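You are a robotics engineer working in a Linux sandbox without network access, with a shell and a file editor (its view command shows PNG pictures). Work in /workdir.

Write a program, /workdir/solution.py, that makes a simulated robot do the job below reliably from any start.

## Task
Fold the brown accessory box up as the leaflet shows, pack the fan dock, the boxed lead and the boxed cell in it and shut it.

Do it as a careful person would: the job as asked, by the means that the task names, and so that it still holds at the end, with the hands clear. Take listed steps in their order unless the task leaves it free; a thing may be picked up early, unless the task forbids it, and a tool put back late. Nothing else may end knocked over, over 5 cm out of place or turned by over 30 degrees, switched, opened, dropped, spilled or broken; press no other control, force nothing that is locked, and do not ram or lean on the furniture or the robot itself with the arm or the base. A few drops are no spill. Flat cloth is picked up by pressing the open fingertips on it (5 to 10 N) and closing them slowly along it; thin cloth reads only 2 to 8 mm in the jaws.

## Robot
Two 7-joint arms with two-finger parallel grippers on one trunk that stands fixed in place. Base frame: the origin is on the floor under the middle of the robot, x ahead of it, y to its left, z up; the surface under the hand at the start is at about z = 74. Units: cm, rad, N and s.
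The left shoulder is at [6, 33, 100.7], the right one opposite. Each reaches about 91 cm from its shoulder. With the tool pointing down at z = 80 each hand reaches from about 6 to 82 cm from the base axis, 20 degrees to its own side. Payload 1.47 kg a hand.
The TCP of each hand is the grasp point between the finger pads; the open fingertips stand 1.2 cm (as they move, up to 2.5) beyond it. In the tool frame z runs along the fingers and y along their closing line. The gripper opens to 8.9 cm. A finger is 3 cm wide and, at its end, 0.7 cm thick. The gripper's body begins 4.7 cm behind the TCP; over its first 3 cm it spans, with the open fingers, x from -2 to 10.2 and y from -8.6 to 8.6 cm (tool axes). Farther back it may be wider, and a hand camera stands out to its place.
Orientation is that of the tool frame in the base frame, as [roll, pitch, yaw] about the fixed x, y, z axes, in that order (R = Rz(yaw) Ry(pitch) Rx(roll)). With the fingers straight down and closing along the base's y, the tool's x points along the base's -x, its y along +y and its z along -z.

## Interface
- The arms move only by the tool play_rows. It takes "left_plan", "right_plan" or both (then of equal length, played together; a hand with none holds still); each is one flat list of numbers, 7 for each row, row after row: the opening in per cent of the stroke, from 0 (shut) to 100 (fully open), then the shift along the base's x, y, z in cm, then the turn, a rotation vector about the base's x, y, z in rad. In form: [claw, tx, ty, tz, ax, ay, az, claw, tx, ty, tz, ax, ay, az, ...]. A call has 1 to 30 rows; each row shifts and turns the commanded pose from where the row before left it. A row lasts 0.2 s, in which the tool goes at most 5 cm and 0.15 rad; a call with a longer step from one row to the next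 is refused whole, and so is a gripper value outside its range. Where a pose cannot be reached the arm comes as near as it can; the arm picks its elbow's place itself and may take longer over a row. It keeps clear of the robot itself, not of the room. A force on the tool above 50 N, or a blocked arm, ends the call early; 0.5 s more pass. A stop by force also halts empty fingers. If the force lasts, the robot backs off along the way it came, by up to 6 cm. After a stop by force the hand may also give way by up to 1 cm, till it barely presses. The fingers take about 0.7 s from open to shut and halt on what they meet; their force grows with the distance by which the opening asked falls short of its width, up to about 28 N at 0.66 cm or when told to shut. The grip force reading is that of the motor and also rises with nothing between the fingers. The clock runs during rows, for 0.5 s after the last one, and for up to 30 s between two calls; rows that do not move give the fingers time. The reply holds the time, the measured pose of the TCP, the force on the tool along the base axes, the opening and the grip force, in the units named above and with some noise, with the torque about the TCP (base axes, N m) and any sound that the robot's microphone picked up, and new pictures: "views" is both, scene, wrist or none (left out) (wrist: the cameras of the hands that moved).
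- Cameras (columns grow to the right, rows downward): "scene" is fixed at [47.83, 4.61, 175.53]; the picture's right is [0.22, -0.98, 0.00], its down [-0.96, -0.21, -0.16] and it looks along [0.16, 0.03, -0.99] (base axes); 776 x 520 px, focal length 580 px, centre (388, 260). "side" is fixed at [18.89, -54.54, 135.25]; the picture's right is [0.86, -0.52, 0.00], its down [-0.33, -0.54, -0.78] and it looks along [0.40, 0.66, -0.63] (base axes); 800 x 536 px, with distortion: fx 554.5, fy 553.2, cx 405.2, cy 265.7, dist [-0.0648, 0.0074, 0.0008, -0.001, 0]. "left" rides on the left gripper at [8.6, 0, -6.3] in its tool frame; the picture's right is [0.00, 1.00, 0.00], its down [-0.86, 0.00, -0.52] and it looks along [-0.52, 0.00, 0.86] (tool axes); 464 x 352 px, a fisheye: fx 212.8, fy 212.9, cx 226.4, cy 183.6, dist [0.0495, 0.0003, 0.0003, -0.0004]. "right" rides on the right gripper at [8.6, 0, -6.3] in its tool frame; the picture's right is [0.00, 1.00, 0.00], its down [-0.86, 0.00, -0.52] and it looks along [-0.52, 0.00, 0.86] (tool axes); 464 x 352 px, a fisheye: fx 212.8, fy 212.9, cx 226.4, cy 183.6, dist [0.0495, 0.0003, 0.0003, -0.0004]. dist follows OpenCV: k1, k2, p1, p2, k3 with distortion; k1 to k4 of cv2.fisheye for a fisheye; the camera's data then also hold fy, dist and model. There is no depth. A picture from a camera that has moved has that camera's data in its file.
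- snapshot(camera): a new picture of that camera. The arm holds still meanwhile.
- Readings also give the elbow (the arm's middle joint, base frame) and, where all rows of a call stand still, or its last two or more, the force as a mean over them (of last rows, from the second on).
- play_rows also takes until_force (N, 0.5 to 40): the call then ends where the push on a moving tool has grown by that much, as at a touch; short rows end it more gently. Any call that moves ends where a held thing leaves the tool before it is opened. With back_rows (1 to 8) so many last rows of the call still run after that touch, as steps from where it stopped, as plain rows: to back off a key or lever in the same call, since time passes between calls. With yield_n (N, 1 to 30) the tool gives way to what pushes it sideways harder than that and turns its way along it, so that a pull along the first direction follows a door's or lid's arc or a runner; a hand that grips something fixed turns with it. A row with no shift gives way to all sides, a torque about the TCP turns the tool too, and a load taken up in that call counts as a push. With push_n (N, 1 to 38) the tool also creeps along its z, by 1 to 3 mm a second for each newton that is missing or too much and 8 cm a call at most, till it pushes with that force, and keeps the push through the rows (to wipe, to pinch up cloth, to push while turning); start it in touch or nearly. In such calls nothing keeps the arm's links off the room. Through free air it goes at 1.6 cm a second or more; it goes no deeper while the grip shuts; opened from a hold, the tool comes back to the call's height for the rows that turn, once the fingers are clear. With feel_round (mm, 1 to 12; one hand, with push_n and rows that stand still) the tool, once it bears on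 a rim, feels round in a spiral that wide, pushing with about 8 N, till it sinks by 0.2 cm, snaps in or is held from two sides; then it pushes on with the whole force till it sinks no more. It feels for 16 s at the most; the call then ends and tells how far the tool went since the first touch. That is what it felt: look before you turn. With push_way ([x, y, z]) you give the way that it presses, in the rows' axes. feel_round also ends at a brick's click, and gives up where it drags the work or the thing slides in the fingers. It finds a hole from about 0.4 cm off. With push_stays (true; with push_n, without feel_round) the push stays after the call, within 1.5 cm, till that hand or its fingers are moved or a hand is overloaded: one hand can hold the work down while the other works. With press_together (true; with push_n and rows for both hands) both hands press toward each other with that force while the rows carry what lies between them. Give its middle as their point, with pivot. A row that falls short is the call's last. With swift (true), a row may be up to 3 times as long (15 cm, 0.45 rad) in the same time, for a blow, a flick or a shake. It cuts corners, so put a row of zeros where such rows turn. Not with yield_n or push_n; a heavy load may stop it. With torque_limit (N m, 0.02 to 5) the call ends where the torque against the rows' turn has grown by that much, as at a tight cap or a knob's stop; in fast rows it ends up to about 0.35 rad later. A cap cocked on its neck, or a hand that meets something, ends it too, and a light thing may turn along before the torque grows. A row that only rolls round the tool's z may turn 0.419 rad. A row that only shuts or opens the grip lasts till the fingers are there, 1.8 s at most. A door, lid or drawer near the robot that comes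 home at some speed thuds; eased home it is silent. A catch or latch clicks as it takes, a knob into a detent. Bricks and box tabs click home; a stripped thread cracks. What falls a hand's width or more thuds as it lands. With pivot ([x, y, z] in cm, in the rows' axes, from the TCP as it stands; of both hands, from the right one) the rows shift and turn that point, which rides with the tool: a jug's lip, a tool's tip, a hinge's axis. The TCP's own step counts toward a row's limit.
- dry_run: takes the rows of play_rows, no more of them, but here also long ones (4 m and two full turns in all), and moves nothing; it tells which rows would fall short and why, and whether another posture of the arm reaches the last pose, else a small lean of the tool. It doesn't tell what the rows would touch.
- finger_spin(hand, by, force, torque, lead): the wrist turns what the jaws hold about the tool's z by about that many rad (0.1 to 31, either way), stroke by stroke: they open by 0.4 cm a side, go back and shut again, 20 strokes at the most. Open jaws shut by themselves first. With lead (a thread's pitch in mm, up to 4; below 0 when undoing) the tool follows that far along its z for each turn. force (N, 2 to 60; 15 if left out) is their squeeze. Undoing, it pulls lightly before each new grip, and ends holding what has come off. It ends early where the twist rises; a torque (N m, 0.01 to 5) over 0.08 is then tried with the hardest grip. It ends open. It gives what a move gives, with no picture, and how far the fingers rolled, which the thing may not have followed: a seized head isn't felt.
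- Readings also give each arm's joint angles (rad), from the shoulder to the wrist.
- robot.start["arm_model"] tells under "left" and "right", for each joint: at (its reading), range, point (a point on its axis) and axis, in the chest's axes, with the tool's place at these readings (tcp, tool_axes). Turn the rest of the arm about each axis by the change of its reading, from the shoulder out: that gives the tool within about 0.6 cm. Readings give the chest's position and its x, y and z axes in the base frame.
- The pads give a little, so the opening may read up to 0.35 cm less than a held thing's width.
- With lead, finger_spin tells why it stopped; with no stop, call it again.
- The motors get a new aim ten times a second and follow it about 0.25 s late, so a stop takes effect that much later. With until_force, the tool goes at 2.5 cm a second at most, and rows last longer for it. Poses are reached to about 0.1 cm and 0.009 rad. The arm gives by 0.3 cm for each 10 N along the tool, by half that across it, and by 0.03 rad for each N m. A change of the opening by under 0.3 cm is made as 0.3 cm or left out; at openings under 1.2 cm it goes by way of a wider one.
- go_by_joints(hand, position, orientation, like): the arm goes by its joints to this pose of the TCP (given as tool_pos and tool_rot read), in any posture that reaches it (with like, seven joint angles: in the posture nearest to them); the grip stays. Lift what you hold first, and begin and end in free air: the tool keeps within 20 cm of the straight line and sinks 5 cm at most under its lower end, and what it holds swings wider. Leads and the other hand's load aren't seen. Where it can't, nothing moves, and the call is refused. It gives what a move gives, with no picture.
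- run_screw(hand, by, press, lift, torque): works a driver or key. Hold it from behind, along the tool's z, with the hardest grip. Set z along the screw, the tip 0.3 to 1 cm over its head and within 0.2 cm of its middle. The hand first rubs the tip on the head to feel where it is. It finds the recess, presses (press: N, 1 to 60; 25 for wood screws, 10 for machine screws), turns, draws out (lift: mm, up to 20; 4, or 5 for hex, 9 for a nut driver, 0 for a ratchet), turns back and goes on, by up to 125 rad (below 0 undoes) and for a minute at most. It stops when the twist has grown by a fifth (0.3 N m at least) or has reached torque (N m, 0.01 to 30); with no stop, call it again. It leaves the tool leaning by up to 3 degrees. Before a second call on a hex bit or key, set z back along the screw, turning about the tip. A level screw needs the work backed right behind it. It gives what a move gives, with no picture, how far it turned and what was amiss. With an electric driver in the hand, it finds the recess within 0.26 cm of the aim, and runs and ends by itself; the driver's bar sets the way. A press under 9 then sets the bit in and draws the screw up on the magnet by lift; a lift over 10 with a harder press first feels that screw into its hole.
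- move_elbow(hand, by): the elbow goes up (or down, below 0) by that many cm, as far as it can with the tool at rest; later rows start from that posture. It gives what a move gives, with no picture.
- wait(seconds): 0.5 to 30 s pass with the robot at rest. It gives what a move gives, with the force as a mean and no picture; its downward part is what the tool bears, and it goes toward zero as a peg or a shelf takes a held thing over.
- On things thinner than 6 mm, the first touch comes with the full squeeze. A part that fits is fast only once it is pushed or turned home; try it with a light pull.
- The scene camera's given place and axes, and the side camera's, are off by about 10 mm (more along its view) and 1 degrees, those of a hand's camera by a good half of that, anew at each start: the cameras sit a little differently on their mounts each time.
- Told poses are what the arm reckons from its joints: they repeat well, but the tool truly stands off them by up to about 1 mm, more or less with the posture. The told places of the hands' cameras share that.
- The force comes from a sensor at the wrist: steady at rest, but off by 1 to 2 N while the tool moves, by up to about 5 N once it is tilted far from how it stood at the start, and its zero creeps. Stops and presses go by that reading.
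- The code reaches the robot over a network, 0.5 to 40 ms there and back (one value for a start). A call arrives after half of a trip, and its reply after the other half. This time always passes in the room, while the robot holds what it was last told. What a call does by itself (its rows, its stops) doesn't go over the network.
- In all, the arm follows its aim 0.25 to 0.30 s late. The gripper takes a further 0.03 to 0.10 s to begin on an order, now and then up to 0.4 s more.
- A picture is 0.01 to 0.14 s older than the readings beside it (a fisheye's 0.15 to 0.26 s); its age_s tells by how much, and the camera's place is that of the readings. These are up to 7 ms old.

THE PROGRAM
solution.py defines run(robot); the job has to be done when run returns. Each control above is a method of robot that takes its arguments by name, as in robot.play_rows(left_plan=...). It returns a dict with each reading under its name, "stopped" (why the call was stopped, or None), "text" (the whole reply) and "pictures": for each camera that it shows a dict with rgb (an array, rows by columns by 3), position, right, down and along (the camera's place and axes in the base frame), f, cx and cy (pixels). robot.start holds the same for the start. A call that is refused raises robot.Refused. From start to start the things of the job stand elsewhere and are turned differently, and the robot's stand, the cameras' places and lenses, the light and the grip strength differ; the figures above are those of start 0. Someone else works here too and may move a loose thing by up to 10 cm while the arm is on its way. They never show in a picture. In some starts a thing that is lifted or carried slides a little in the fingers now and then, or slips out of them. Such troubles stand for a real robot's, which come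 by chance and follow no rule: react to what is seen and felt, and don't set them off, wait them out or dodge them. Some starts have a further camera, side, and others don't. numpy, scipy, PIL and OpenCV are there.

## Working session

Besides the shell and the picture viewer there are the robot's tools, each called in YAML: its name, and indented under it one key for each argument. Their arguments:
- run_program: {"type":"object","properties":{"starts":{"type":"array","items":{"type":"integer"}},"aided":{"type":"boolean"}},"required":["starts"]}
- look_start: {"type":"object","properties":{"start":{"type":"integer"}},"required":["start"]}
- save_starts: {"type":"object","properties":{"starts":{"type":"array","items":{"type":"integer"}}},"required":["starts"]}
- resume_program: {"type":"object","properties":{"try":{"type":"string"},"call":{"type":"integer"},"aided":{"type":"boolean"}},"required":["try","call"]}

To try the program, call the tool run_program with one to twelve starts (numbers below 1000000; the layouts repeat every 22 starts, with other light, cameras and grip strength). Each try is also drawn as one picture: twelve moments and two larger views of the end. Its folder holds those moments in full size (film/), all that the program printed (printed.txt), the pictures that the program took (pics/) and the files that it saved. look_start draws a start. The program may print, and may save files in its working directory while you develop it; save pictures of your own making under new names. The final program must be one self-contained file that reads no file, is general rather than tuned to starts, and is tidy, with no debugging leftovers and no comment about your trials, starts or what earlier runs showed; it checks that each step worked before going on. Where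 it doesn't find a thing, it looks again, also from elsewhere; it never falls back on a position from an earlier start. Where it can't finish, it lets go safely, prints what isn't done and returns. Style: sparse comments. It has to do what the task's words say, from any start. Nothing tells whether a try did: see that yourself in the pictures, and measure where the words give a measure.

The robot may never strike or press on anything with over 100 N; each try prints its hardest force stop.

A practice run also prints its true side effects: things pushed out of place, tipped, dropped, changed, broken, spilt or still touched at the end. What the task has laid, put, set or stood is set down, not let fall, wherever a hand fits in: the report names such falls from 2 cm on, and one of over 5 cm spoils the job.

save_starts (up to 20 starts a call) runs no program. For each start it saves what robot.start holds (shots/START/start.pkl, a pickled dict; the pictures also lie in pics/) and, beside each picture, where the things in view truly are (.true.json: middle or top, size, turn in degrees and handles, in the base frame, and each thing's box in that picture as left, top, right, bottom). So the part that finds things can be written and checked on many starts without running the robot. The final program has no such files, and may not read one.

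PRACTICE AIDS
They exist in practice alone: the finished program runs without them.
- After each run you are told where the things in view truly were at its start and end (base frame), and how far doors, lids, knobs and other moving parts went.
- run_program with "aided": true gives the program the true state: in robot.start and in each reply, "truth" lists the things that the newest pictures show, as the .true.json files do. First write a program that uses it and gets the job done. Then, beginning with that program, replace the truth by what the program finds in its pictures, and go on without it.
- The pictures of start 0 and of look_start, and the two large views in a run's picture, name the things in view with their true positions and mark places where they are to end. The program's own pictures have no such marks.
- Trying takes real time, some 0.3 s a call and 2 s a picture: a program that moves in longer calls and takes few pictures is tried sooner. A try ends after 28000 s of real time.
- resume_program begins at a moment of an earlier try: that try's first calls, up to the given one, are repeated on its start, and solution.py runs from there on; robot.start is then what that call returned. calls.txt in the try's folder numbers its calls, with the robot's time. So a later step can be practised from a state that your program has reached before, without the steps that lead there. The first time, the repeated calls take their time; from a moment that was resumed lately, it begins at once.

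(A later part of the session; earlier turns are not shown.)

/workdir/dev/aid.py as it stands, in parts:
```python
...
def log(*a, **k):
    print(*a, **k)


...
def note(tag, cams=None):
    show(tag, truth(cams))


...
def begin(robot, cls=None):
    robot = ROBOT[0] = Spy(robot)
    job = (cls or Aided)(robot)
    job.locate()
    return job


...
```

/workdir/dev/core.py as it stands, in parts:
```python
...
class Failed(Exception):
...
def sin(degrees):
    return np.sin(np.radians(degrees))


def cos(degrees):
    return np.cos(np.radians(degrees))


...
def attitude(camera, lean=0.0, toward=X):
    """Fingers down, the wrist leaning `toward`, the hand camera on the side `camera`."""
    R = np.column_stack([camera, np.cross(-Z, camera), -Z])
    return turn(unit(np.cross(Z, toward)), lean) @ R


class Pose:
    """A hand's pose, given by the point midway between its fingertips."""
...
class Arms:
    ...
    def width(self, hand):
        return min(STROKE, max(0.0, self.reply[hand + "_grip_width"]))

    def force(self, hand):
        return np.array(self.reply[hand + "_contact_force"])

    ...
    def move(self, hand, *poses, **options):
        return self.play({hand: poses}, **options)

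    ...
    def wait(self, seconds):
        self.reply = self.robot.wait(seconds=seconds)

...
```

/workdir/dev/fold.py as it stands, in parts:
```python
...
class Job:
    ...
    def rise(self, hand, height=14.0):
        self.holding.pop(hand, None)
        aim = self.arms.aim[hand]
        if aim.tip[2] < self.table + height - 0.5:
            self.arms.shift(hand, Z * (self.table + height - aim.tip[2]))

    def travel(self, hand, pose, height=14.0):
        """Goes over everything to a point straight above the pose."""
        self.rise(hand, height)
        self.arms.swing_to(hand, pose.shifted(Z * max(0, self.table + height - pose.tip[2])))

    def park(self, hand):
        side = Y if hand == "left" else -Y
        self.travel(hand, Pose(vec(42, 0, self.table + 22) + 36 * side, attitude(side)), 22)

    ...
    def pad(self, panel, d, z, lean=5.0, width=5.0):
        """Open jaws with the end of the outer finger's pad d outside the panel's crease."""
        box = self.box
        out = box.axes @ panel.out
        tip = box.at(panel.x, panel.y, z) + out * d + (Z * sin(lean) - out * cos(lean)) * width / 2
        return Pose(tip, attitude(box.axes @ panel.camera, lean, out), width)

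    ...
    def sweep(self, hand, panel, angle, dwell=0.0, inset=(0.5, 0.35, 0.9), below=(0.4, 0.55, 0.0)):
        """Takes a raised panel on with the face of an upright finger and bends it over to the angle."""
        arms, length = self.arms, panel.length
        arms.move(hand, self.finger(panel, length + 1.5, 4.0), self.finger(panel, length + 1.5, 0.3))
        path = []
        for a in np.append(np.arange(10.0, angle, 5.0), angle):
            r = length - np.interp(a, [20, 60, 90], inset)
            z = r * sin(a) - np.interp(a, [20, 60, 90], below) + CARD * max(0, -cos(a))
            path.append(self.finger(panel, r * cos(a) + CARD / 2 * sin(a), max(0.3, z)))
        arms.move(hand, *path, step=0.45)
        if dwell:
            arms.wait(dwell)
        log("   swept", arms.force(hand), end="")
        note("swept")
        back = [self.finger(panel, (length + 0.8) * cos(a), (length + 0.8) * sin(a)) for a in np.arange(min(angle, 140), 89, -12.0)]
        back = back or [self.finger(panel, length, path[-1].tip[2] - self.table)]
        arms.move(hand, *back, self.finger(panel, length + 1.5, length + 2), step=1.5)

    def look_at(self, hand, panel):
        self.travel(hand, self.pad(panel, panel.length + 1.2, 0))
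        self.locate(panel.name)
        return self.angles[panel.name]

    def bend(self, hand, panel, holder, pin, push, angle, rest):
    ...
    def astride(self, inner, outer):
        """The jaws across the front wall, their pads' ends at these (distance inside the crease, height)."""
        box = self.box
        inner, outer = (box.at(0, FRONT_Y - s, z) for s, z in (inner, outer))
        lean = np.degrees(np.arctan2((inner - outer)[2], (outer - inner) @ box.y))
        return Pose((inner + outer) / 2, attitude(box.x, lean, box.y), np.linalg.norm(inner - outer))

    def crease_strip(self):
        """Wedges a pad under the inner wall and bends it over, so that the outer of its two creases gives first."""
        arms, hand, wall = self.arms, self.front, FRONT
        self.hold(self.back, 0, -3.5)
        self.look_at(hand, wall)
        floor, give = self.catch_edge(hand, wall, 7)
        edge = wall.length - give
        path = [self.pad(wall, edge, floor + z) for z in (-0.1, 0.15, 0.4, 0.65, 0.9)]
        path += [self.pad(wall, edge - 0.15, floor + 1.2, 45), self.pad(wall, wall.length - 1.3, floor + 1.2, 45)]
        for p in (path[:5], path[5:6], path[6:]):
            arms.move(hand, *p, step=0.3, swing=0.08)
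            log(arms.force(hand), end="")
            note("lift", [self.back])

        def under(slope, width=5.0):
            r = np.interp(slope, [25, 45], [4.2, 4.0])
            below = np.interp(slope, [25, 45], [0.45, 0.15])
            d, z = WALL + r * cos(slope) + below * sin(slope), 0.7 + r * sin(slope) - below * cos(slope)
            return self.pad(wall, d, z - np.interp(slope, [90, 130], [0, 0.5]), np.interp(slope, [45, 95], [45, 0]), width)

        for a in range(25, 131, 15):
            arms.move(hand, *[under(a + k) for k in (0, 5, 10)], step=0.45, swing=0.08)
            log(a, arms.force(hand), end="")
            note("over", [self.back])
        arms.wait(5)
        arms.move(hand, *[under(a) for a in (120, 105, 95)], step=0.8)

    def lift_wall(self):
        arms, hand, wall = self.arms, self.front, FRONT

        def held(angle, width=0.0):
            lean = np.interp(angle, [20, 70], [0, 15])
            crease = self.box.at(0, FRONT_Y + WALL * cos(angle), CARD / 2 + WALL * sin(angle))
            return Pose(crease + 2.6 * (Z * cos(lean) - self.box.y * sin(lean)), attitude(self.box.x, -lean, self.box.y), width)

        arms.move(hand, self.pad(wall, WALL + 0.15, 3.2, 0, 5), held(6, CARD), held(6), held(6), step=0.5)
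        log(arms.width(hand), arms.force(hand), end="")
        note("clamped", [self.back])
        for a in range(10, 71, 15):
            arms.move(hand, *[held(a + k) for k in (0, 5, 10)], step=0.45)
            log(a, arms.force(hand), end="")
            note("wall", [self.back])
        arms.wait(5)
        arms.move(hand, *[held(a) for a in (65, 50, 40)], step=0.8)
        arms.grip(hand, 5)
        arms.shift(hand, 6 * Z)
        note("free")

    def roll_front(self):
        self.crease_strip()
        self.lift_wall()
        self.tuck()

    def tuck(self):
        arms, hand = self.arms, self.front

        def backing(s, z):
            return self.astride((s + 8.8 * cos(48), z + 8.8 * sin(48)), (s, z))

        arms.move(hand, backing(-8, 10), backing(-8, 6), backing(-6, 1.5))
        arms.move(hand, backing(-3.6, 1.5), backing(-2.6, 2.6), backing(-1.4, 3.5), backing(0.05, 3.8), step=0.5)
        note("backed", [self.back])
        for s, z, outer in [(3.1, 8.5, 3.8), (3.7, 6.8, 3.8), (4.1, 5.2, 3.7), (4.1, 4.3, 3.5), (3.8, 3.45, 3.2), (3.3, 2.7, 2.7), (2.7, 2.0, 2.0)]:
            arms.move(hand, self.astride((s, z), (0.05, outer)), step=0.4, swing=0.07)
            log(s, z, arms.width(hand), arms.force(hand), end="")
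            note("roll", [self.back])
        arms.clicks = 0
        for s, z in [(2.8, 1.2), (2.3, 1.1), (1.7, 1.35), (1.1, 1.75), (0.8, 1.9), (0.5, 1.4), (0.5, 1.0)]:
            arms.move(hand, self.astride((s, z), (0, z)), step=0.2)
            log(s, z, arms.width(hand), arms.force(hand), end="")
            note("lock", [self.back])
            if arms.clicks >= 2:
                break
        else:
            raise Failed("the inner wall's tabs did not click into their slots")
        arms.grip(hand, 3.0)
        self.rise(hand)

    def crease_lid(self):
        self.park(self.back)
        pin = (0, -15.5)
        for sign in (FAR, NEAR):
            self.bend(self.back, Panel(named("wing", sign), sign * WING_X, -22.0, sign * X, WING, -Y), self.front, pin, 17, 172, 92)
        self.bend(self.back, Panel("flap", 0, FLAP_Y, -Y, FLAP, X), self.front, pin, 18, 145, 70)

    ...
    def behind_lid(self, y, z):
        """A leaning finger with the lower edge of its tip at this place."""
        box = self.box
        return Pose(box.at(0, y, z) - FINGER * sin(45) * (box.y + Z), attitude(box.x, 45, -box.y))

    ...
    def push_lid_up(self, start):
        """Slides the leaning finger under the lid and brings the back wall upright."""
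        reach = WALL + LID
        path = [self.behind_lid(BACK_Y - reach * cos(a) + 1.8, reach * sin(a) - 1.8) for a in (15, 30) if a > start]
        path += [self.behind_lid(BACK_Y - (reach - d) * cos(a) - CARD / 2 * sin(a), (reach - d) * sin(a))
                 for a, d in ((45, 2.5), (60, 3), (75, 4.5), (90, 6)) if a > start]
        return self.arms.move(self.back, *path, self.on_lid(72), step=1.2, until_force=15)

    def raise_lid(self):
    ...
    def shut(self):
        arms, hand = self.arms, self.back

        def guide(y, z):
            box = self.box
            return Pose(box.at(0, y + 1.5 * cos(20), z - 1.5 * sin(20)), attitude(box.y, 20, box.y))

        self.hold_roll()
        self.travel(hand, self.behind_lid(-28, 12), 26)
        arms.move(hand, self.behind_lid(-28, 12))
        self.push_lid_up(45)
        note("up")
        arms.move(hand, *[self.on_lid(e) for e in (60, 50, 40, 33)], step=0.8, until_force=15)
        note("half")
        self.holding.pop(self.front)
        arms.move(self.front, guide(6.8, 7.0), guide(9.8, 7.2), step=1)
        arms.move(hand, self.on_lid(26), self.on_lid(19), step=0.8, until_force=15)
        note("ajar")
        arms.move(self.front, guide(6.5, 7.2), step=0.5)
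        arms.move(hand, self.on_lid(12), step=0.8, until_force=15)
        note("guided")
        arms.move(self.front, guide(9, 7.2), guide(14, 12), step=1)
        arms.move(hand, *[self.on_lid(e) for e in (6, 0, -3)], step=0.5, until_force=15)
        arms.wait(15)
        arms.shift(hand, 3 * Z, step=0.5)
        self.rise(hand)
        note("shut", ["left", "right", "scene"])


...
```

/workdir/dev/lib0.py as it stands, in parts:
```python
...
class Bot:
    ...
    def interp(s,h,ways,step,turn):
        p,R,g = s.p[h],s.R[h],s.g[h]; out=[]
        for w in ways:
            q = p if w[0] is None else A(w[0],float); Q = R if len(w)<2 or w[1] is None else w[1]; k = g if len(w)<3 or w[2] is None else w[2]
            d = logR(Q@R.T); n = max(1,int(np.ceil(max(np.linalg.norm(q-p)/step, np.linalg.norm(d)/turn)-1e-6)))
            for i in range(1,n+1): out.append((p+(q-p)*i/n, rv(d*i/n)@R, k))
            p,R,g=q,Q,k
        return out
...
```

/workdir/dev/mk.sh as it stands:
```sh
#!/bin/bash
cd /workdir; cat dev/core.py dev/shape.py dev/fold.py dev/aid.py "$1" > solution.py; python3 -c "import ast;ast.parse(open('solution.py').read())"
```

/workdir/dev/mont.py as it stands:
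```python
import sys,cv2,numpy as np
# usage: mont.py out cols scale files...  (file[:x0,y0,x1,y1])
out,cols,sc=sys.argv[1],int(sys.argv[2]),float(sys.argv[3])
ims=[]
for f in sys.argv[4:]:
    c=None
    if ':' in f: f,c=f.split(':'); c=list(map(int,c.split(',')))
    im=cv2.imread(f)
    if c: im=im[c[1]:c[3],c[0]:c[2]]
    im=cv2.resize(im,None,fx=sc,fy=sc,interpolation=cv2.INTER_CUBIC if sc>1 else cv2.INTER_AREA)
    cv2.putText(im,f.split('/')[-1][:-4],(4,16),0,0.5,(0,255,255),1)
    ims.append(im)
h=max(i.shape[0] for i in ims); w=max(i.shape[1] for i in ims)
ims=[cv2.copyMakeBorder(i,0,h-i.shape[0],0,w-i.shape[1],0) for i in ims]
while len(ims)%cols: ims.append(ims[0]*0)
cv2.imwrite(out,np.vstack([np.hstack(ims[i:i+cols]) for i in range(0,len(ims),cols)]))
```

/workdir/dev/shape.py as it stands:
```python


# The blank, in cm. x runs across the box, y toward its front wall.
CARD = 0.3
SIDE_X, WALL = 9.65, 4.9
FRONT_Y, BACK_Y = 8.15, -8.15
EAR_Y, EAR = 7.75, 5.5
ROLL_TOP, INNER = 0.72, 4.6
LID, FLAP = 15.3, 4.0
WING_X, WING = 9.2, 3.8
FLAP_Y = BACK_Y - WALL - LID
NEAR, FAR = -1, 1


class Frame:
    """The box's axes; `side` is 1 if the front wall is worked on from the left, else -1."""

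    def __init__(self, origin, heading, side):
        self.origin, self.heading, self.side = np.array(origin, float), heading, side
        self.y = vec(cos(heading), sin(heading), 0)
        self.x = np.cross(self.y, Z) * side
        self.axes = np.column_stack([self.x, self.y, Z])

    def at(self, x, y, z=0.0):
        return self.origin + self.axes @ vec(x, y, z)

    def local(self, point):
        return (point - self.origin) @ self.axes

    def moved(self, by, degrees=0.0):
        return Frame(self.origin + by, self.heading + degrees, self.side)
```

```bash
cd /workdir; tail -22 runs/058_start4/calls.txt | cut -c1-120; sed -n '/^def run/,$p' runs/037_*/solution.py
```

```text
247 362.0 s snapshot
248 363.8 s play_rows
249 364.6 s play_rows
250 364.6 s snapshot
251 365.6 s play_rows
252 365.6 s snapshot
253 366.6 s play_rows
254 366.6 s snapshot
255 368.8 s play_rows
256 368.8 s snapshot
257 369.8 s play_rows
258 369.8 s snapshot
259 370.8 s play_rows
260 370.8 s snapshot
261 372.2 s play_rows
262 372.2 s snapshot
263 373.2 s play_rows
264 373.2 s snapshot
265 374.4 s play_rows
266 374.4 s snapshot
267 375.4 s play_rows
268 375.4 s snapshot
def run(robot):
    j=begin(robot)
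    box=j.box; arms=j.arms
    hand=j.front
    arms.move(hand, j.roll_pose(3.0, 1.2, 0, 3.0), step=0.4)
    arms.move(hand, j.roll_pose(2.3, 1.1, 0, 2.3), step=0.4)
    for s,z in [(2.0,1.15),(1.7,1.35),(1.4,1.55),(1.1,1.75),(0.8,1.9)]:
        arms.move(hand, j.roll_pose(s, z, 0, s), step=0.2)
        log(s, z, arms.width(hand), arms.force(hand), end="")
        note("roll", ["right"])
    arms.move(hand, j.roll_pose(0.55, 1.9, 0, 0.4), step=0.2)
    log("squeeze", arms.width(hand), arms.force(hand)); note("squeezed")
    for z in (1.5,1.1,0.7):
        arms.move(hand, j.roll_pose(0.55, z, 0, 0.4), step=0.2)
        log(z, arms.width(hand), arms.force(hand), end="")
        note("down", ["right"])
    arms.grip(hand, 3.0)
    note("opened")
```

```bash
cd /workdir && cat > dev/m2.py <<'E'
def run(robot):
    j=begin(robot); arms=j.arms; box=j.box; hand=j.front
    def rock(s,z,lean,tight):
        n=box.y*cos(lean)+Z*sin(lean)
        inner=box.at(0,FRONT_Y-s,z)
        w=(box.at(0,FRONT_Y+CARD/2,5.05)-inner)@n
        return Pose(inner+n*w/2,attitude(box.x,-lean,box.y),max(0,w-tight))
    arms.move(hand,rock(3.2,1.6,8,-0.2),rock(2.9,1.0,14,-0.2),step=0.3,swing=0.06)
    log(arms.width(hand),arms.force(hand),end=''); note('set',['right'])
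    for s,z,lean in [(2.4,1.0,14),(2.1,1.1,11),(1.8,1.25,8),(1.5,1.4,5),(1.2,1.5,2),(0.9,1.5,0),(0.85,1.4,0),(0.85,1.3,5),(0.85,1.2,10),(0.85,1.1,15)]:
        arms.move(hand,rock(s,z,lean,0.7),step=0.15,swing=0.03)
        log(s,z,lean,'%.2f'%arms.aim[hand].width,arms.width(hand),arms.force(hand),end=''); note('rock',['right'])
        if arms.clicks: break
E
dev/mk.sh dev/m2.py
```

```text
(no output)
```

resume_program:
  try: "058_start4"
  call: 254
  aided: true

```text
start 4: the program ran to its end; ended at 379 s after 22 calls; force stops 0; side effects: ac box is still touched; ac box front is still touched; ac box inner is still touched; picture: runs/059_start4/film.png
truly, at the start (base frame, cm): brown accessory box middle [59.5, 2.6, 74.1], turned -165.0 degrees; fan dock middle [51.1, 37.3, 75.0], turned 60.0 degrees; brown accessory box inside top [59.5, 2.5, 74.3], turned -165.0 degrees; boxed lead middle [68.2, 32.4, 74.9], turned -85.0 degrees; boxed cell middle [60.2, -41.0, 75.0], turned 83.0 degrees; brown accessory box right lid wing middle [54.4, -20.6, 74.1], turned to 0.0 degrees (shut 90.0, open 0.0); brown accessory box right back ear middle [50.6, -10.8, 74.1], turned to 0.0 degrees (shut 90.0, open 0.0); brown accessory box lid middle [65.0, -17.3, 74.1], turned to 0.0 degrees (shut 90.0, open 0.0); brown accessory box back wall middle [62.3, -7.6, 74.1], turned to -0.0 degrees (shut 90.0, open 0.0); brown accessory box inner wall middle [55.2, 18.2, 74.1], turned to -0.0 degrees (shut 90.0, open 0.0); brown accessory box right side middle [47.8, -0.6, 74.1], turned to 0.0 degrees (shut 90.0, open 0.0); brown accessory box lid flap middle [67.6, -26.6, 74.1], turned to 0.0 degrees (shut 90.0, open 0.0); brown accessory box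 wall top middle [55.9, 15.6, 74.1], turned to -0.0 degrees (shut 90.0, open 0.0); brown accessory box right front ear middle [45.0, 9.8, 74.1], turned to -0.0 degrees (shut 90.0, open 0.0); brown accessory box front wall middle [56.7, 12.9, 74.1], turned to -0.0 degrees (shut 90.0, open 0.0); brown accessory box left lid wing middle [75.8, -14.7, 74.1], turned to 0.0 degrees (shut 90.0, open 0.0)
truly, at the end (base frame, cm): brown accessory box middle [53.1, 6.5, 74.1], turned -179.0 degrees; fan dock middle [51.1, 37.3, 75.0], turned 60.0 degrees; brown accessory box inside top [53.2, 6.3, 74.3], turned -179.0 degrees; boxed lead middle [68.2, 32.4, 74.9], turned -85.0 degrees; boxed cell middle [60.2, -41.0, 75.0], turned 83.0 degrees; brown accessory box inner wall middle [53.0, 14.0, 76.8], turned to 100.9 degrees (shut 90.0, open 0.0); brown accessory box front wall middle [53.0, 14.7, 76.6], turned to 90.5 degrees (shut 90.0, open 0.0); brown accessory box wall top middle [53.0, 14.3, 79.1], turned to 79.5 degrees (shut 90.0, open 0.0); brown accessory box right front ear middle [46.2, 14.2, 76.7], turned to 90.0 degrees (shut 90.0, open 0.0); brown accessory box back wall middle [53.4, -4.1, 74.1], turned to 0.3 degrees (shut 90.0, open 0.0); brown accessory box left front ear middle [59.7, 14.5, 76.7], turned to 90.0 degrees (shut 90.0, open 0.0); brown accessory box left back ear middle [60.3, -1.1, 76.6], turned to 91.8 degrees (shut 90.0, open 0.0); brown accessory box right back ear middle [46.4, -1.4, 76.6], turned to 91.2 degrees (shut 90.0, open 0.0); brown accessory box left side middle [62.8, 6.7, 76.6], turned to 88.7 degrees (shut 90.0, open 0.0); brown accessory box right side middle [43.4, 6.3, 76.6], turned to 88.7 degrees (shut 90.0, open 0.0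); brown accessory box lid middle [53.6, -14.2, 74.2], turned to -0.3 degrees (shut 90.0, open 0.0)
truly, parts that move: brown accessory box right lid wing turns from 90 (shut) to 0 (open) degrees: 0 at the start, 0 to 0 on the way, 0 at the end; brown accessory box right back ear turns from 90 (shut) to 0 (open) degrees: 0 at the start, 0 to 91.3 on the way, 91.2 at the end; brown accessory box lid turns from 90 (shut) to 0 (open) degrees: 0 at the start, -0.3 to 0 on the way, -0.3 at the end; brown accessory box back wall turns from 90 (shut) to 0 (open) degrees: -0 at the start, -0 to 0.3 on the way, 0.3 at the end; brown accessory box inner wall turns from 90 (shut) to 0 (open) degrees: -0 at the start, -3.4 to 109.1 on the way, 100.9 at the end; brown accessory box right side turns from 90 (shut) to 0 (open) degrees: 0 at the start, 0 to 90.3 on the way, 88.7 at the end; brown accessory box lid flap turns from 90 (shut) to 0 (open) degrees: 0 at the start, 0 to 0 on the way, 0 at the end; brown accessory box wall top turns from 90 (shut) to 0 (open) degrees: -0 at the start, -0 to 111.9 on the way, 79.5 at the end
 [look #2] 53.1 6.5 -179 t0 nS=90 fS=90 nFE=91 fFE=91 nBE=91 fBE=92 FW=90 WT=99 IW=41
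4.11 [-1.1  2.4  6.8] [set #4]  IW=50
2.4 1.0 14 2.75 3.56 [-0.1  3.2  6.1] [rock #6]  WT=96 IW=60
2.1 1.1 11 2.26 3.07 [-1.8  3.4  7.7] [rock #8]  WT=88 IW=72
1.8 1.25 8 1.76 2.37 [-0.9  3.4  6.3] [rock #10]  WT=76 IW=90
1.5 1.4 5 1.26 1.79 [-0.7  4.3  6.1] [rock #12]  WT=71 IW=100
1.2 1.5 2 0.77 1.2 [-2.3  5.8  7.3] [rock #14]  WT=69 IW=108
0.9 1.5 0 0.35 0.91 [-0.2  3.8  6.6] [rock #16]  nS=88 fS=88 WT=71
0.85 1.4 0 0.30 0.91 [-1.1  3.7  8.5] [rock #18]  
0.85 1.3 5 0.62 1.17 [-2.7  4.2  8.2] [rock #20]  WT=78 IW=103
NOTE 21 play_rows ['heard: click, click']
0.85 1.2 10 0.95 1.48 [-1.1  4.   7. ] [rock #22]  WT=80 IW=101
```

```bash
cd /workdir; python3 - <<'E'
s=open('dev/fold.py').read()
a=s.index("        edge = wall.length - give\n")
b=s.index("    def lift_wall(")
s=s[:a]+'''        path = []
        for a in np.r_[0:6:1.2, 6:31:3.0]:
            r = wall.length - give - np.interp(a, [0, 15, 25, 30], [0, 0.3, 0.8, 1.2])
            z = floor + r * sin(a) + np.interp(a, [0, 3], [-0.15, 0.05])
            path.append(self.pad(wall, r * cos(a), z, np.interp(a, [4, 22], [5, 45])))

        def under(slope):
            d, z = WALL + 4 * cos(slope) + 0.15 * sin(slope), 4 * sin(slope) + np.interp(slope, [90, 130], [0.7, 0.3])
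            return self.pad(wall, d, z, np.interp(slope, [45, 95], [45, 0]))

        arms.move(hand, *path)
        log(arms.force(hand), end="")
        note("lift", [self.back])
        arms.move(hand, *[under(a) for a in range(60, 141, 5)], step=0.45, swing=0.08)
        arms.wait(5)
        note("over", [self.back])
        arms.move(hand, *[under(a) for a in (120, 105, 95)], step=0.8)

'''+s[b:]
s=s.replace('''        for a in range(10, 71, 15):
            arms.move(hand, *[held(a + k) for k in (0, 5, 10)], step=0.45)
            log(a, arms.force(hand), end="")
            note("wall", [self.back])
''','''        arms.move(hand, *[held(a) for a in range(10, 81, 5)], step=0.45)
''')
a=s.index("        for s, z, outer in [(3.1")
b=s.index("    def crease_lid(")
s=s[:a]+'''        way = [(3.1, 8.5, 3.8), (3.7, 6.8, 3.8), (4.1, 5.2, 3.7), (4.1, 4.3, 3.5), (3.8, 3.45, 3.2), (3.3, 2.7, 2.7), (2.7, 2.0, 2.0)]
        arms.move(hand, *[self.astride((s, z), (0.05, outer)) for s, z, outer in way], step=0.4, swing=0.07)
        log(arms.width(hand), arms.force(hand), end="")
        note("rolled", [self.back])

    def lock_tabs(self):
        """Rocks the squeezing jaws: one way lifts the tabs over the floor, the other pulls them into their slots."""
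        arms, hand, box = self.arms, self.front, self.box

        def rocked(s, z, lean, tight=0.7):
            across, inner = box.y * cos(lean) + Z * sin(lean), box.at(0, FRONT_Y - s, z)
            width = (box.at(0, FRONT_Y + CARD / 2, WALL + CARD / 2) - inner) @ across
            return Pose(inner + across * width / 2, attitude(box.x, -lean, box.y), max(0, width - tight))

        arms.clicks = 0
        for lean in (14, 18, 20):
            arms.move(hand, rocked(3.2, 1.6, 8, -0.2), rocked(2.9, 1.0, lean, -0.2), step=0.3, swing=0.06)
            arms.move(hand, *[rocked(2.4 - 1.5 * k, 1 + 0.5 * min(1, 1.2 * k), lean * (1 - k)) for k in np.linspace(0, 1, 6)], step=0.15, swing=0.03)
            arms.move(hand, *[rocked(0.85, 1.4, 0)] * 3)
            log(arms.width(hand), arms.force(hand), end="")
            note("squeezed", [self.back])
            if arms.width(hand) < 1.3:
                arms.move(hand, *[rocked(0.85, 1.4 - a / 50, a) for a in np.linspace(0, lean, 5)], step=0.15, swing=0.03)
                arms.wait(1)
                note("pulled", [self.back])
            if arms.clicks >= 2:
                break
        arms.move(hand, rocked(1.5, 1.5, 8, -1), rocked(1.5, 2.5, 0, -1.5), step=0.4)
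        self.rise(hand)
        note("locked", [self.back])
        if arms.clicks < 2:
            raise Failed("the inner wall's tabs did not click into their slots")

'''+s[b:]
s=s.replace("        self.tuck()\n","        self.tuck()\n        self.lock_tabs()\n")
open('dev/fold.py','w').write(s)
E
cat > dev/m2.py <<'E'
def run(robot):
    j=begin(robot); arms=j.arms; box=j.box
    j.holding[j.back]=(0,-3.5)
    try:
        j.roll_front(); j.crease_lid(); j.raise_lid(); j.shut()
    except Failed as e: print(e)
E
dev/mk.sh dev/m2.py
```

```text
(no output)
```

resume_program:
  try: "055_start4"
  call: 182
  aided: true

```text
start 4: the program ran to its end; ended at 643 s after 196 calls; force stops 0; side effects: none; picture: runs/060_start4/film.png
truly, at the start (base frame, cm): brown accessory box middle [59.5, 2.6, 74.1], turned -165.0 degrees; fan dock middle [51.1, 37.3, 75.0], turned 60.0 degrees; brown accessory box inside top [59.5, 2.5, 74.3], turned -165.0 degrees; boxed lead middle [68.2, 32.4, 74.9], turned -85.0 degrees; boxed cell middle [60.2, -41.0, 75.0], turned 83.0 degrees; brown accessory box right lid wing middle [54.4, -20.6, 74.1], turned to 0.0 degrees (shut 90.0, open 0.0); brown accessory box right back ear middle [50.6, -10.8, 74.1], turned to 0.0 degrees (shut 90.0, open 0.0); brown accessory box lid middle [65.0, -17.3, 74.1], turned to 0.0 degrees (shut 90.0, open 0.0); brown accessory box back wall middle [62.3, -7.6, 74.1], turned to -0.0 degrees (shut 90.0, open 0.0); brown accessory box inner wall middle [55.2, 18.2, 74.1], turned to -0.0 degrees (shut 90.0, open 0.0); brown accessory box right side middle [47.8, -0.6, 74.1], turned to 0.0 degrees (shut 90.0, open 0.0); brown accessory box lid flap middle [67.6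, -26.6, 74.1], turned to 0.0 degrees (shut 90.0, open 0.0); brown accessory box wall top middle [55.9, 15.6, 74.1], turned to -0.0 degrees (shut 90.0, open 0.0); brown accessory box right front ear middle [45.0, 9.8, 74.1], turned to -0.0 degrees (shut 90.0, open 0.0); brown accessory box front wall middle [56.7, 12.9, 74.1], turned to -0.0 degrees (shut 90.0, open 0.0); brown accessory box left lid wing middle [75.8, -14.7, 74.1], turned to 0.0 degrees (shut 90.0, open 0.0)
truly, at the end (base frame, cm): brown accessory box middle [53.2, 33.8, 75.2], turned 179.0 degrees; fan dock middle [50.7, 43.5, 75.0], turned 89.0 degrees; brown accessory box inside top [53.2, 33.6, 75.3], turned 179.0 degrees; boxed lead middle [68.2, 32.4, 74.9], turned -85.0 degrees; boxed cell middle [60.2, -41.0, 75.0], turned 83.0 degrees; brown accessory box lid flap middle [52.9, 8.5, 85.3], turned to 83.4 degrees (shut 90.0, open 0.0); brown accessory box lid middle [53.0, 14.6, 79.9], turned to -1.1 degrees (shut 90.0, open 0.0); brown accessory box back wall middle [53.1, 23.6, 75.3], turned to 35.6 degrees (shut 90.0, open 0.0); brown accessory box right back ear middle [46.2, 25.9, 76.7], turned to 90.7 degrees (shut 90.0, open 0.0); brown accessory box right lid wing middle [44.1, 15.2, 81.8], turned to 98.3 degrees (shut 90.0, open 0.0); brown accessory box left back ear middle [60.1, 25.8, 76.7], turned to 91.3 degrees (shut 90.0, open 0.0); brown accessory box left lid wing middle [62.0, 15.1, 81.8], turned to 96.1 degrees (shut 90.0, open 0.0); brown accessory box right side middle [43.5, 33.6, 77.7], turned to 88.8 degrees (shut 90.0, open 0.0); brown accessory box left side middle [62.9, 33.4, 77.7], turned to 88.8 degrees (shut 90.0, open 0.0); brown accessory box wall top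 middle [53.2, 41.0, 81.1], turned to 82.0 degrees (shut 90.0, open 0.0); brown accessory box inner wall middle [53.2, 40.9, 78.7], turned to 97.0 degrees (shut 90.0, open 0.0)
truly, parts that move: brown accessory box right lid wing turns from 90 (shut) to 0 (open) degrees: 0 at the start, 0 to 165.3 on the way, 98.3 at the end; brown accessory box right back ear turns from 90 (shut) to 0 (open) degrees: 0 at the start, 0 to 91.3 on the way, 90.7 at the end; brown accessory box lid turns from 90 (shut) to 0 (open) degrees: 0 at the start, -1.3 to 14.8 on the way, -1.1 at the end; brown accessory box back wall turns from 90 (shut) to 0 (open) degrees: -0 at the start, -0.2 to 90.6 on the way, 35.6 at the end; brown accessory box inner wall turns from 90 (shut) to 0 (open) degrees: -0 at the start, -4 to 108.5 on the way, 97 at the end; brown accessory box right side turns from 90 (shut) to 0 (open) degrees: 0 at the start, 0 to 91.6 on the way, 88.8 at the end; brown accessory box lid flap turns from 90 (shut) to 0 (open) degrees: 0 at the start, 0 to 140.4 on the way, 83.4 at the end; brown accessory box wall top turns from 90 (shut) to 0 (open) degrees: -0 at the start, -0 to 125.6 on the way, 82 at the end
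 [look #2] 53.0 6.6 -179 t0 nS=79 fS=77 nFE=76 fFE=76 nBE=91 fBE=92
 [look #6]  
   floor -0.02 True (-0.06 4 4) (-0.10 8 5)[-0.5  2.6 -0.8] [lift #14]  FW=11 WT=29 IW=13
 [over #17] 53.1 6.6 -179 t0 nFE=87 fFE=87 FW=9 WT=126
0.29 [0.1 2.9 0.6] [clamped #20]  nFE=76 fFE=76 FW=4 WT=81 IW=5
 [free #27] 53.1 6.5 -179 t0 nS=76 fS=74 FW=39 WT=58 IW=1
 [backed #30]  nFE=100 fFE=100 FW=87 WT=56
3.59 [-13.5   6.1  34.7] [rolled #32]  nS=92 fS=92 nFE=106 fFE=106 FW=91 WT=79 IW=30
1.95 [-4.   0.2  9.1] [squeezed #36]  nS=90 fS=90 nFE=90 fFE=90 FW=89 WT=93 IW=67
1.4 [-5.5  0.4 13.6] [squeezed #40]  WT=74 IW=98
0.91 [-1.6  2.2  8. ] [squeezed #44]  IW=108
NOTE 45 play_rows ['heard: click, click']
 [pulled #47]  FW=90 WT=80 IW=100
 [locked #50] 53.2 6.5 -179 t0 IW=98
   hold [-4.   1.8 35.8] [  0.17 -15.65   0.61]
 [look #60]  
 [look #64]  
   floor 0.01 True (0.06 7 1) (-0.04 16 0) (-0.07 17 1)   top [8.1 0.6 2.7] [prised #74]  fW=51
   swept [ 0.3 -0.2  3.4] [swept #81]  fW=162
 [look #87]  fW=96
 [look #90]  
   floor 0.07 True (0.20 9 8) (0.10 17 8) (0.06 19 7)   top [-17.8  -1.2   8.2] [prised #100] 53.2 6.5 -178 t0 nW=40
   swept [-2.5  0.7  3.2] [swept #107]  nW=165
 [look #113]  nW=98
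 [look #116]  
   floor 0.08 True (0.01 5 4) (-0.09 11 4) (-0.16 18 5)   top [ -3.2 -13.    8.3] [prised #126]  FL=47
   swept [ 0.  -2.1  1.4] [swept #133] 53.2 6.6 -178 t0 FL=140
 [look #139]  FL=83
   hold [-2.   0.9 19.4] [0.01 8.3  4.95]
 [look #149] 53.2 6.5 -178 t0 
 [lifted #155] 53.3 6.5 -178 t1 LID=15 FL=86
 [released #159] 53.3 6.5 -178 t0 LID=-0 FL=83
 [lid up #167] 53.3 6.5 -178 t1 BW=91 LID=14
 [lid free #171] 53.4 6.5 -179 t0 LID=0
 [up #177] 53.4 6.5 -178 t0 FL=88
 [half #180]  
 [ajar #184] 53.2 33.0 179 t7 WT=82 BW=35 LID=-1 FL=84
 [guided #188] 53.2 33.8 179 t9 
 [shut #196] 53.2 33.8 179 t7
```

```bash
cd /workdir && tail -48 runs/060_start4/calls.txt | grep -v snapshot; ls runs/060_start4/film; ls runs/060_start4/pics | grep png | tail -22 | tr '\n' ' '
```

```text
332 545.0 s play_rows
333 547.0 s play_rows
334 548.4 s play_rows
335 553.4 s play_rows
338 556.8 s play_rows
339 558.4 s play_rows
342 559.4 s play_rows
343 560.8 s play_rows
344 562.9 s go_by_joints
345 564.2 s play_rows
346 566.0 s play_rows
347 578.1 s play_rows
350 593.7 s wait
351 596.9 s play_rows
354 598.5 s play_rows
355 599.3 s go_by_joints
356 600.9 s play_rows
357 604.8 s play_rows
360 606.1 s play_rows
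363 608.0 s play_rows
364 617.6 s play_rows
367 619.6 s play_rows
368 620.6 s play_rows
371 623.2 s play_rows
372 624.8 s play_rows
373 640.4 s wait
374 642.1 s play_rows
375 643.1 s play_rows
00_293s.png
01_312s.png
02_352s.png
03_371s.png
04_392s.png
05_439s.png
06_462s.png
07_514s.png
08_542s.png
09_578s.png
10_643s.png
11_643s.png
365_right.png 375_left.png 376_right.png 381_left.png 382_right.png 385_left.png 386_right.png 394_left.png 395_right.png 398_left.png 399_right.png 404_left.png 405_right.png 407_left.png 408_right.png 412_left.png 413_right.png 416_left.png 417_right.png 423_left.png 424_right.png 425_scene.png 
```

View /workdir/runs/060_start4/film.png

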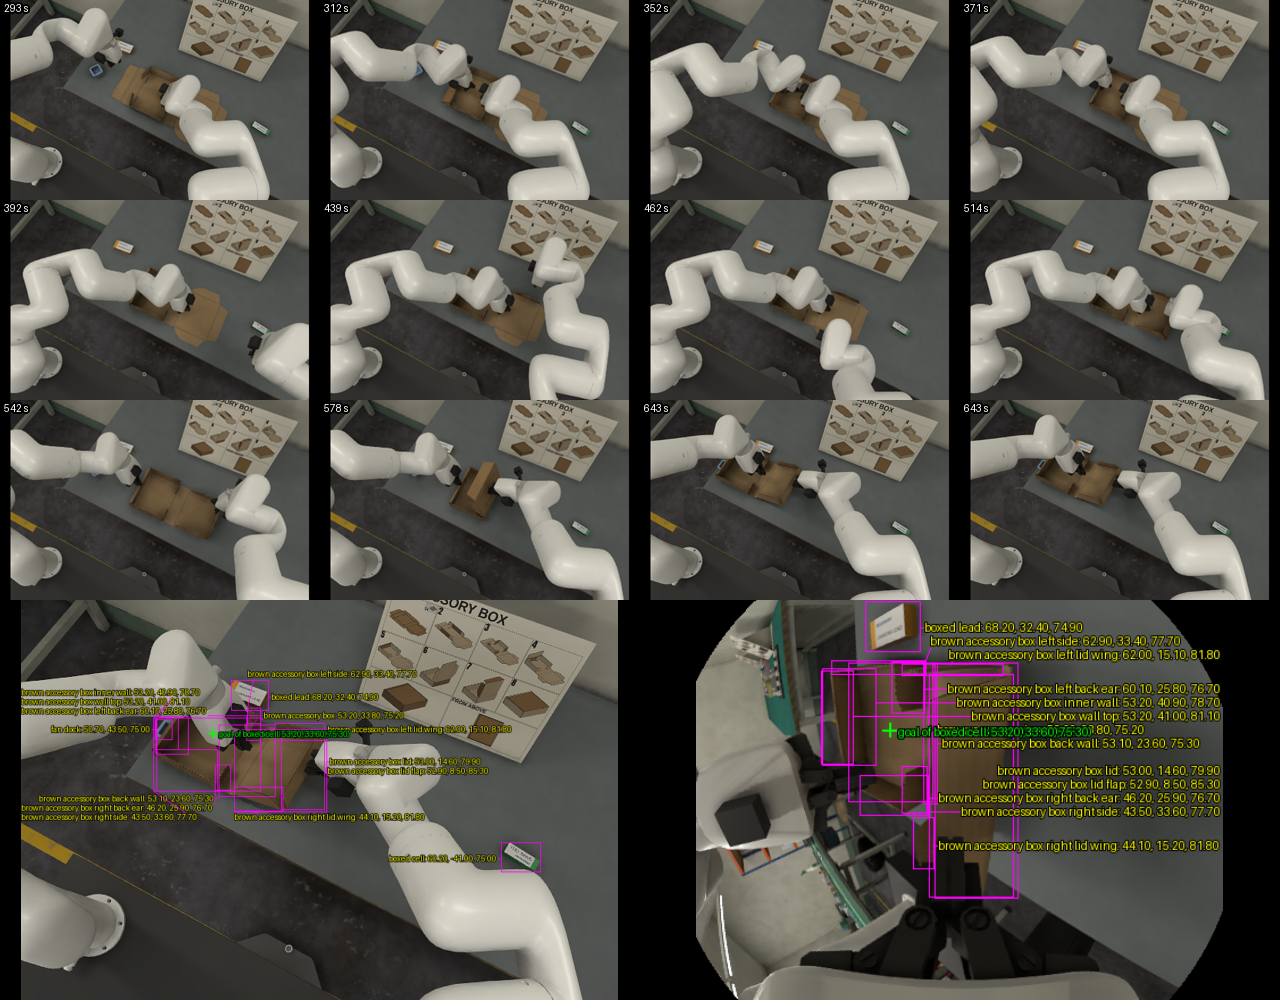

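```bash
cd /workdir && python3 dev/mont.py tmp/m.png 3 1.0 runs/060_start4/pics/{394_left,395_right,398_left,399_right,405_right,408_right}.png; sed -n '/^def run/,$p' runs/049_*/solution.py; cat runs/049_*/printed.txt | cut -c1-150
```

```text
def run(robot):
    j=begin(robot)
    box=j.box; arms=j.arms
    j.rise(j.front); j.park(j.back)
    look(j); box=j.box
    RF=attitude(box.y,20,box.y)
    p=Pose(box.at(0,6.8+1.5*cos(20),5.25+0.3),RF)
    j.travel(j.front,p,12); arms.move(j.front,p.shifted(Z),p,until_force=10)
    arms.move(j.front,*[p]*6,push_n=20,push_stays=True,push_way=[0,0,-1])
    log(box.local(arms.pose(j.front).tip)); note('hold')
    hand=j.back
    def carried(a,w,depth=1.2):
        hinge=box.at(0,BACK_Y,0.15)
        up=-box.y*cos(a)+Z*sin(a); nrm=box.y*sin(a)+Z*cos(a)
        return Pose(hinge+up*(20.25+depth*sin(5))+nrm*depth, attitude(box.x,a-5,box.y),w)
    j.travel(hand,carried(0,3)); arms.move(hand,carried(0,3,5)); arms.move(hand,carried(0,3),until_force=8)
    arms.move(hand,carried(0,0),carried(0,0)); log(arms.width(hand))
    arms.move(hand,*[carried(a,0) for a in range(5,51,5)],step=1.2)
    log(arms.force(hand),end=''); note('lift')
    arms.move(hand,*[carried(a,0) for a in range(45,19,-5)],step=1.2)
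    arms.move(hand,carried(20,4),carried(20,4,5))
    note('released')
    R=attitude(box.x,45,-box.y)
    def touching(y,z): return Pose(box.at(0,y,z)-FINGER*(box.y+Z)*sin(45),R)
    def under(a,d):
        if a<45: return touching(BACK_Y-20.3*cos(a)+d*sin(45),20.3*sin(a)-d*sin(45))
        return touching(BACK_Y-(20.3-d)*cos(a)-0.15*sin(a),(20.3-d)*sin(a))
    def over(e,r): return touching(BACK_Y+r*cos(e)-0.15*sin(e),5.1+r*sin(e)+0.15*cos(e))
    j.travel(hand,touching(-32,1.3)); arms.move(hand,touching(-32,1.3)); arms.move(hand,touching(-26.5,1.3),step=1)
    arms.move(hand,*[under(a,d) for a,d in ((15,2.5),(30,2.5),(45,2.5),(60,3),(75,4.5),(90,6))],step=1.2)
    log(arms.force(hand),end=''); note('up')
    for e in (70,50,40,30,22,18,14,10):
        ok=arms.move(hand,over(e,9.3),step=0.8,until_force=15)
        log(e,arms.force(hand),arms.force(j.front),end=''); note('over',['left','right'])
        if not ok: return
    arms.move(j.front,p.shifted(1.0*Z),p.shifted(1.0*Z+3*box.y),p.shifted(5*Z+8*box.y),step=1)
    note('off')
    for e in (5,0,-3):
        ok=arms.move(hand,over(e,9.3),step=0.5,until_force=15)
        log(e,arms.force(hand),end=''); note('over',['left','right'])
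        if not ok: break
    robot.wait(seconds=3)
    arms.shift(hand,3*Z,step=0.5); arms.shift(hand,8*Z)
    note('free',['left','right','side'])
    robot.wait(seconds=10)
    note('free',['left','right','side'])
[0.01 8.06 5.13]
  [hold #12] ([52.1, 3.7, 74.1], -178.0, 0) nS=90 fS=90 nBE=99 fBE=92 FW=90 WT=94 IW=85 FL=82 nW=100
0.29
[ 1.7 -4.5 -1. ]  [lift #20] ([52.2, 3.7, 74.3], -179.0, 1) nS=90 fS=90 nBE=99 FW=90 WT=94 IW=85 BW=38 LID=14 FL=82 nW=100 fW=96
  [released #24] ([52.2, 3.7, 74.1], -179.0, 0) nS=90 fS=90 nFE=90 nBE=99 fBE=92 FW=90 WT=94 IW=85 LID=-1 FL=82 nW=100 fW=96
[1.9 0.9 2.4]  [up #32] ([52.3, 3.7, 74.1], -179.0, 0) nS=90 fS=90 nFE=90 nBE=99 FW=90 WT=94 IW=85 BW=84 LID=9 FL=82 nW=100 fW=96
70 [2.5 0.5 2.2] [-3.7  3.4 20.4]  [over #35] ([52.3, 3.7, 74.2], -179.0, 1) nS=90 fS=90 nBE=99 FW=90 WT=94 IW=85 BW=91 LID=18 FL=82 nW=100 fW=96
50 [ 2.6 -0.1  2.1] [-3.7  3.5 20.5]  [over #38] ([52.3, 3.7, 74.2], -179.0, 1) fS=90 nBE=99 fBE=93 FW=90 WT=94 IW=85 BW=91 LID=39 FL=82 nW=100 fW=96
40 [2.8 0.1 2.3] [-3.3  2.5 20.1]  [over #41] ([52.3, 3.7, 74.2], -179.0, 0) fS=90 nBE=99 fBE=93 FW=90 WT=94 IW=85 BW=91 LID=50 FL=82 nW=100 fW=96
30 [3.2 0.6 2.6] [-3.   2.4 20.1]  [over #44] ([52.3, 3.7, 74.1], -179.0, 0) nS=90 nBE=99 fBE=93 FW=90 WT=94 IW=85 BW=91 LID=61 FL=82 nW=100 fW=96
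22 [0.8 1.3 3.5] [-3.2  2.6 20.1]  [over #47] ([52.3, 3.7, 74.1], -179.0, 0) nS=90 nBE=99 fBE=94 FW=90 WT=94 IW=85 BW=91 LID=62 FL=85 nW=100 fW=96
```

View /workdir/tmp/m.png

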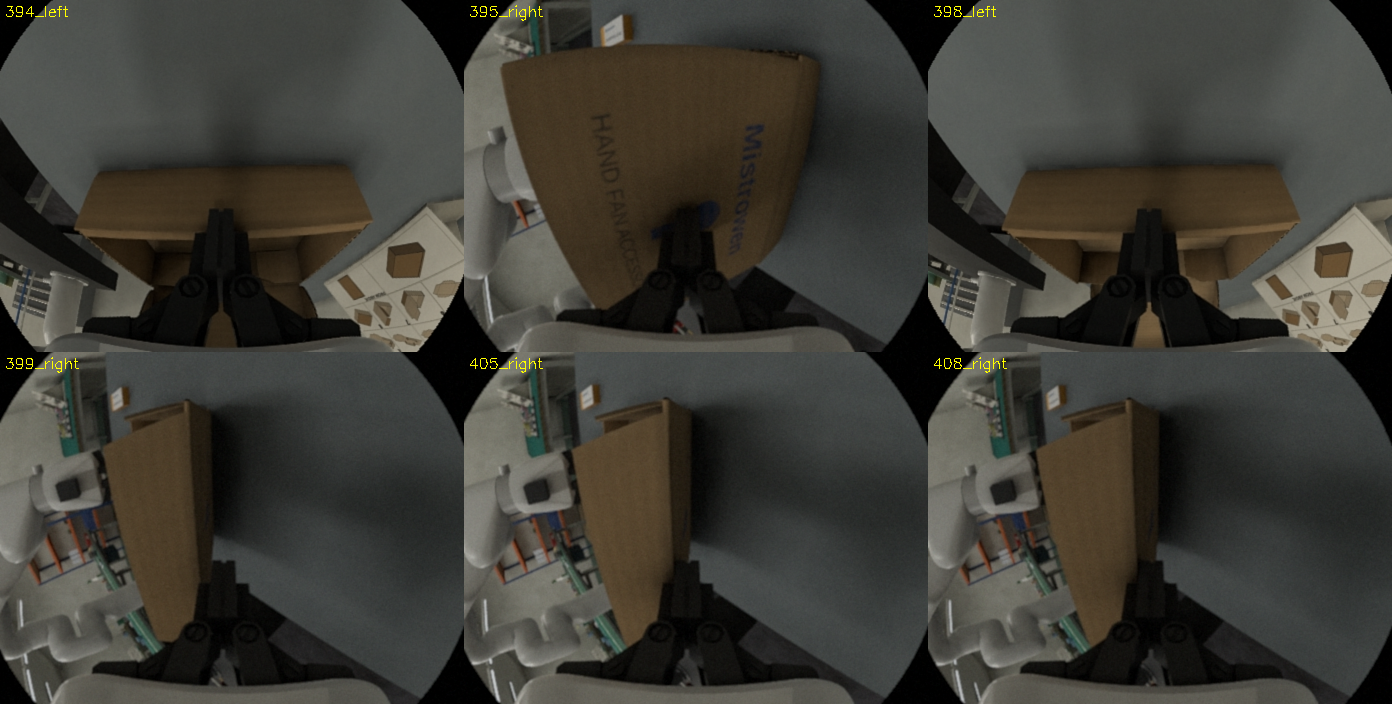

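```bash
cd /workdir; python3 - <<'E'
s=open('dev/fold.py').read()
s=s.replace('''        self.travel(hand, self.behind_lid(-28, 12), 26)
        arms.move(hand, self.behind_lid(-28, 12))
        self.push_lid_up(45)
''','''        self.travel(hand, self.behind_lid(-32, 3.5), 20)
        arms.move(hand, self.behind_lid(-32, 3.5))
        self.push_lid_up(0)
''')
s=s.replace('''        arms.move(hand, *[self.astride((s, z), (0.05, outer)) for s, z, outer in way], step=0.4, swing=0.07)
        log(arms.width(hand), arms.force(hand), end="")
        note("rolled", [self.back])
''','''        for s, z, outer in way:
            arms.move(hand, self.astride((s, z), (0.0, outer)), step=0.25, swing=0.05)
            for _ in range(3):
                if arms.force(hand)[2] > 12:
                    arms.wait(1.5)
            log(arms.width(hand), arms.force(hand), end="")
            note("rolled", [self.back])
''')
s=s.replace("for lean in (14, 18, 20):","for lean in (16, 18, 20, 20):")
s=s.replace('''            arms.move(hand, *[rocked(2.4 - 1.5 * k, 1 + 0.5 * min(1, 1.2 * k), lean * (1 - k)) for k in np.linspace(0, 1, 6)], step=0.15, swing=0.03)
''','''            for k in np.linspace(0, 1, 6):
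                arms.move(hand, rocked(2.4 - 1.5 * k, 1 + 0.5 * min(1, 1.2 * k), lean * (1 - k)), step=0.15, swing=0.03)
''')
open('dev/fold.py','w').write(s)
E
cat > dev/m2.py <<'E'
def run(robot):
    j=begin(robot); arms=j.arms; box=j.box
    j.holding[j.front]=(0, FRONT_Y + 0.05)
    note('rest',['scene','side'])
    try:
        j.shut()
        j.park('left'); j.park('right')
        for k in range(3):
            arms.wait(20); note('later',['scene','side'])
    except Failed as e: print(e)
E
dev/mk.sh dev/m2.py
```

```text
(no output)
```

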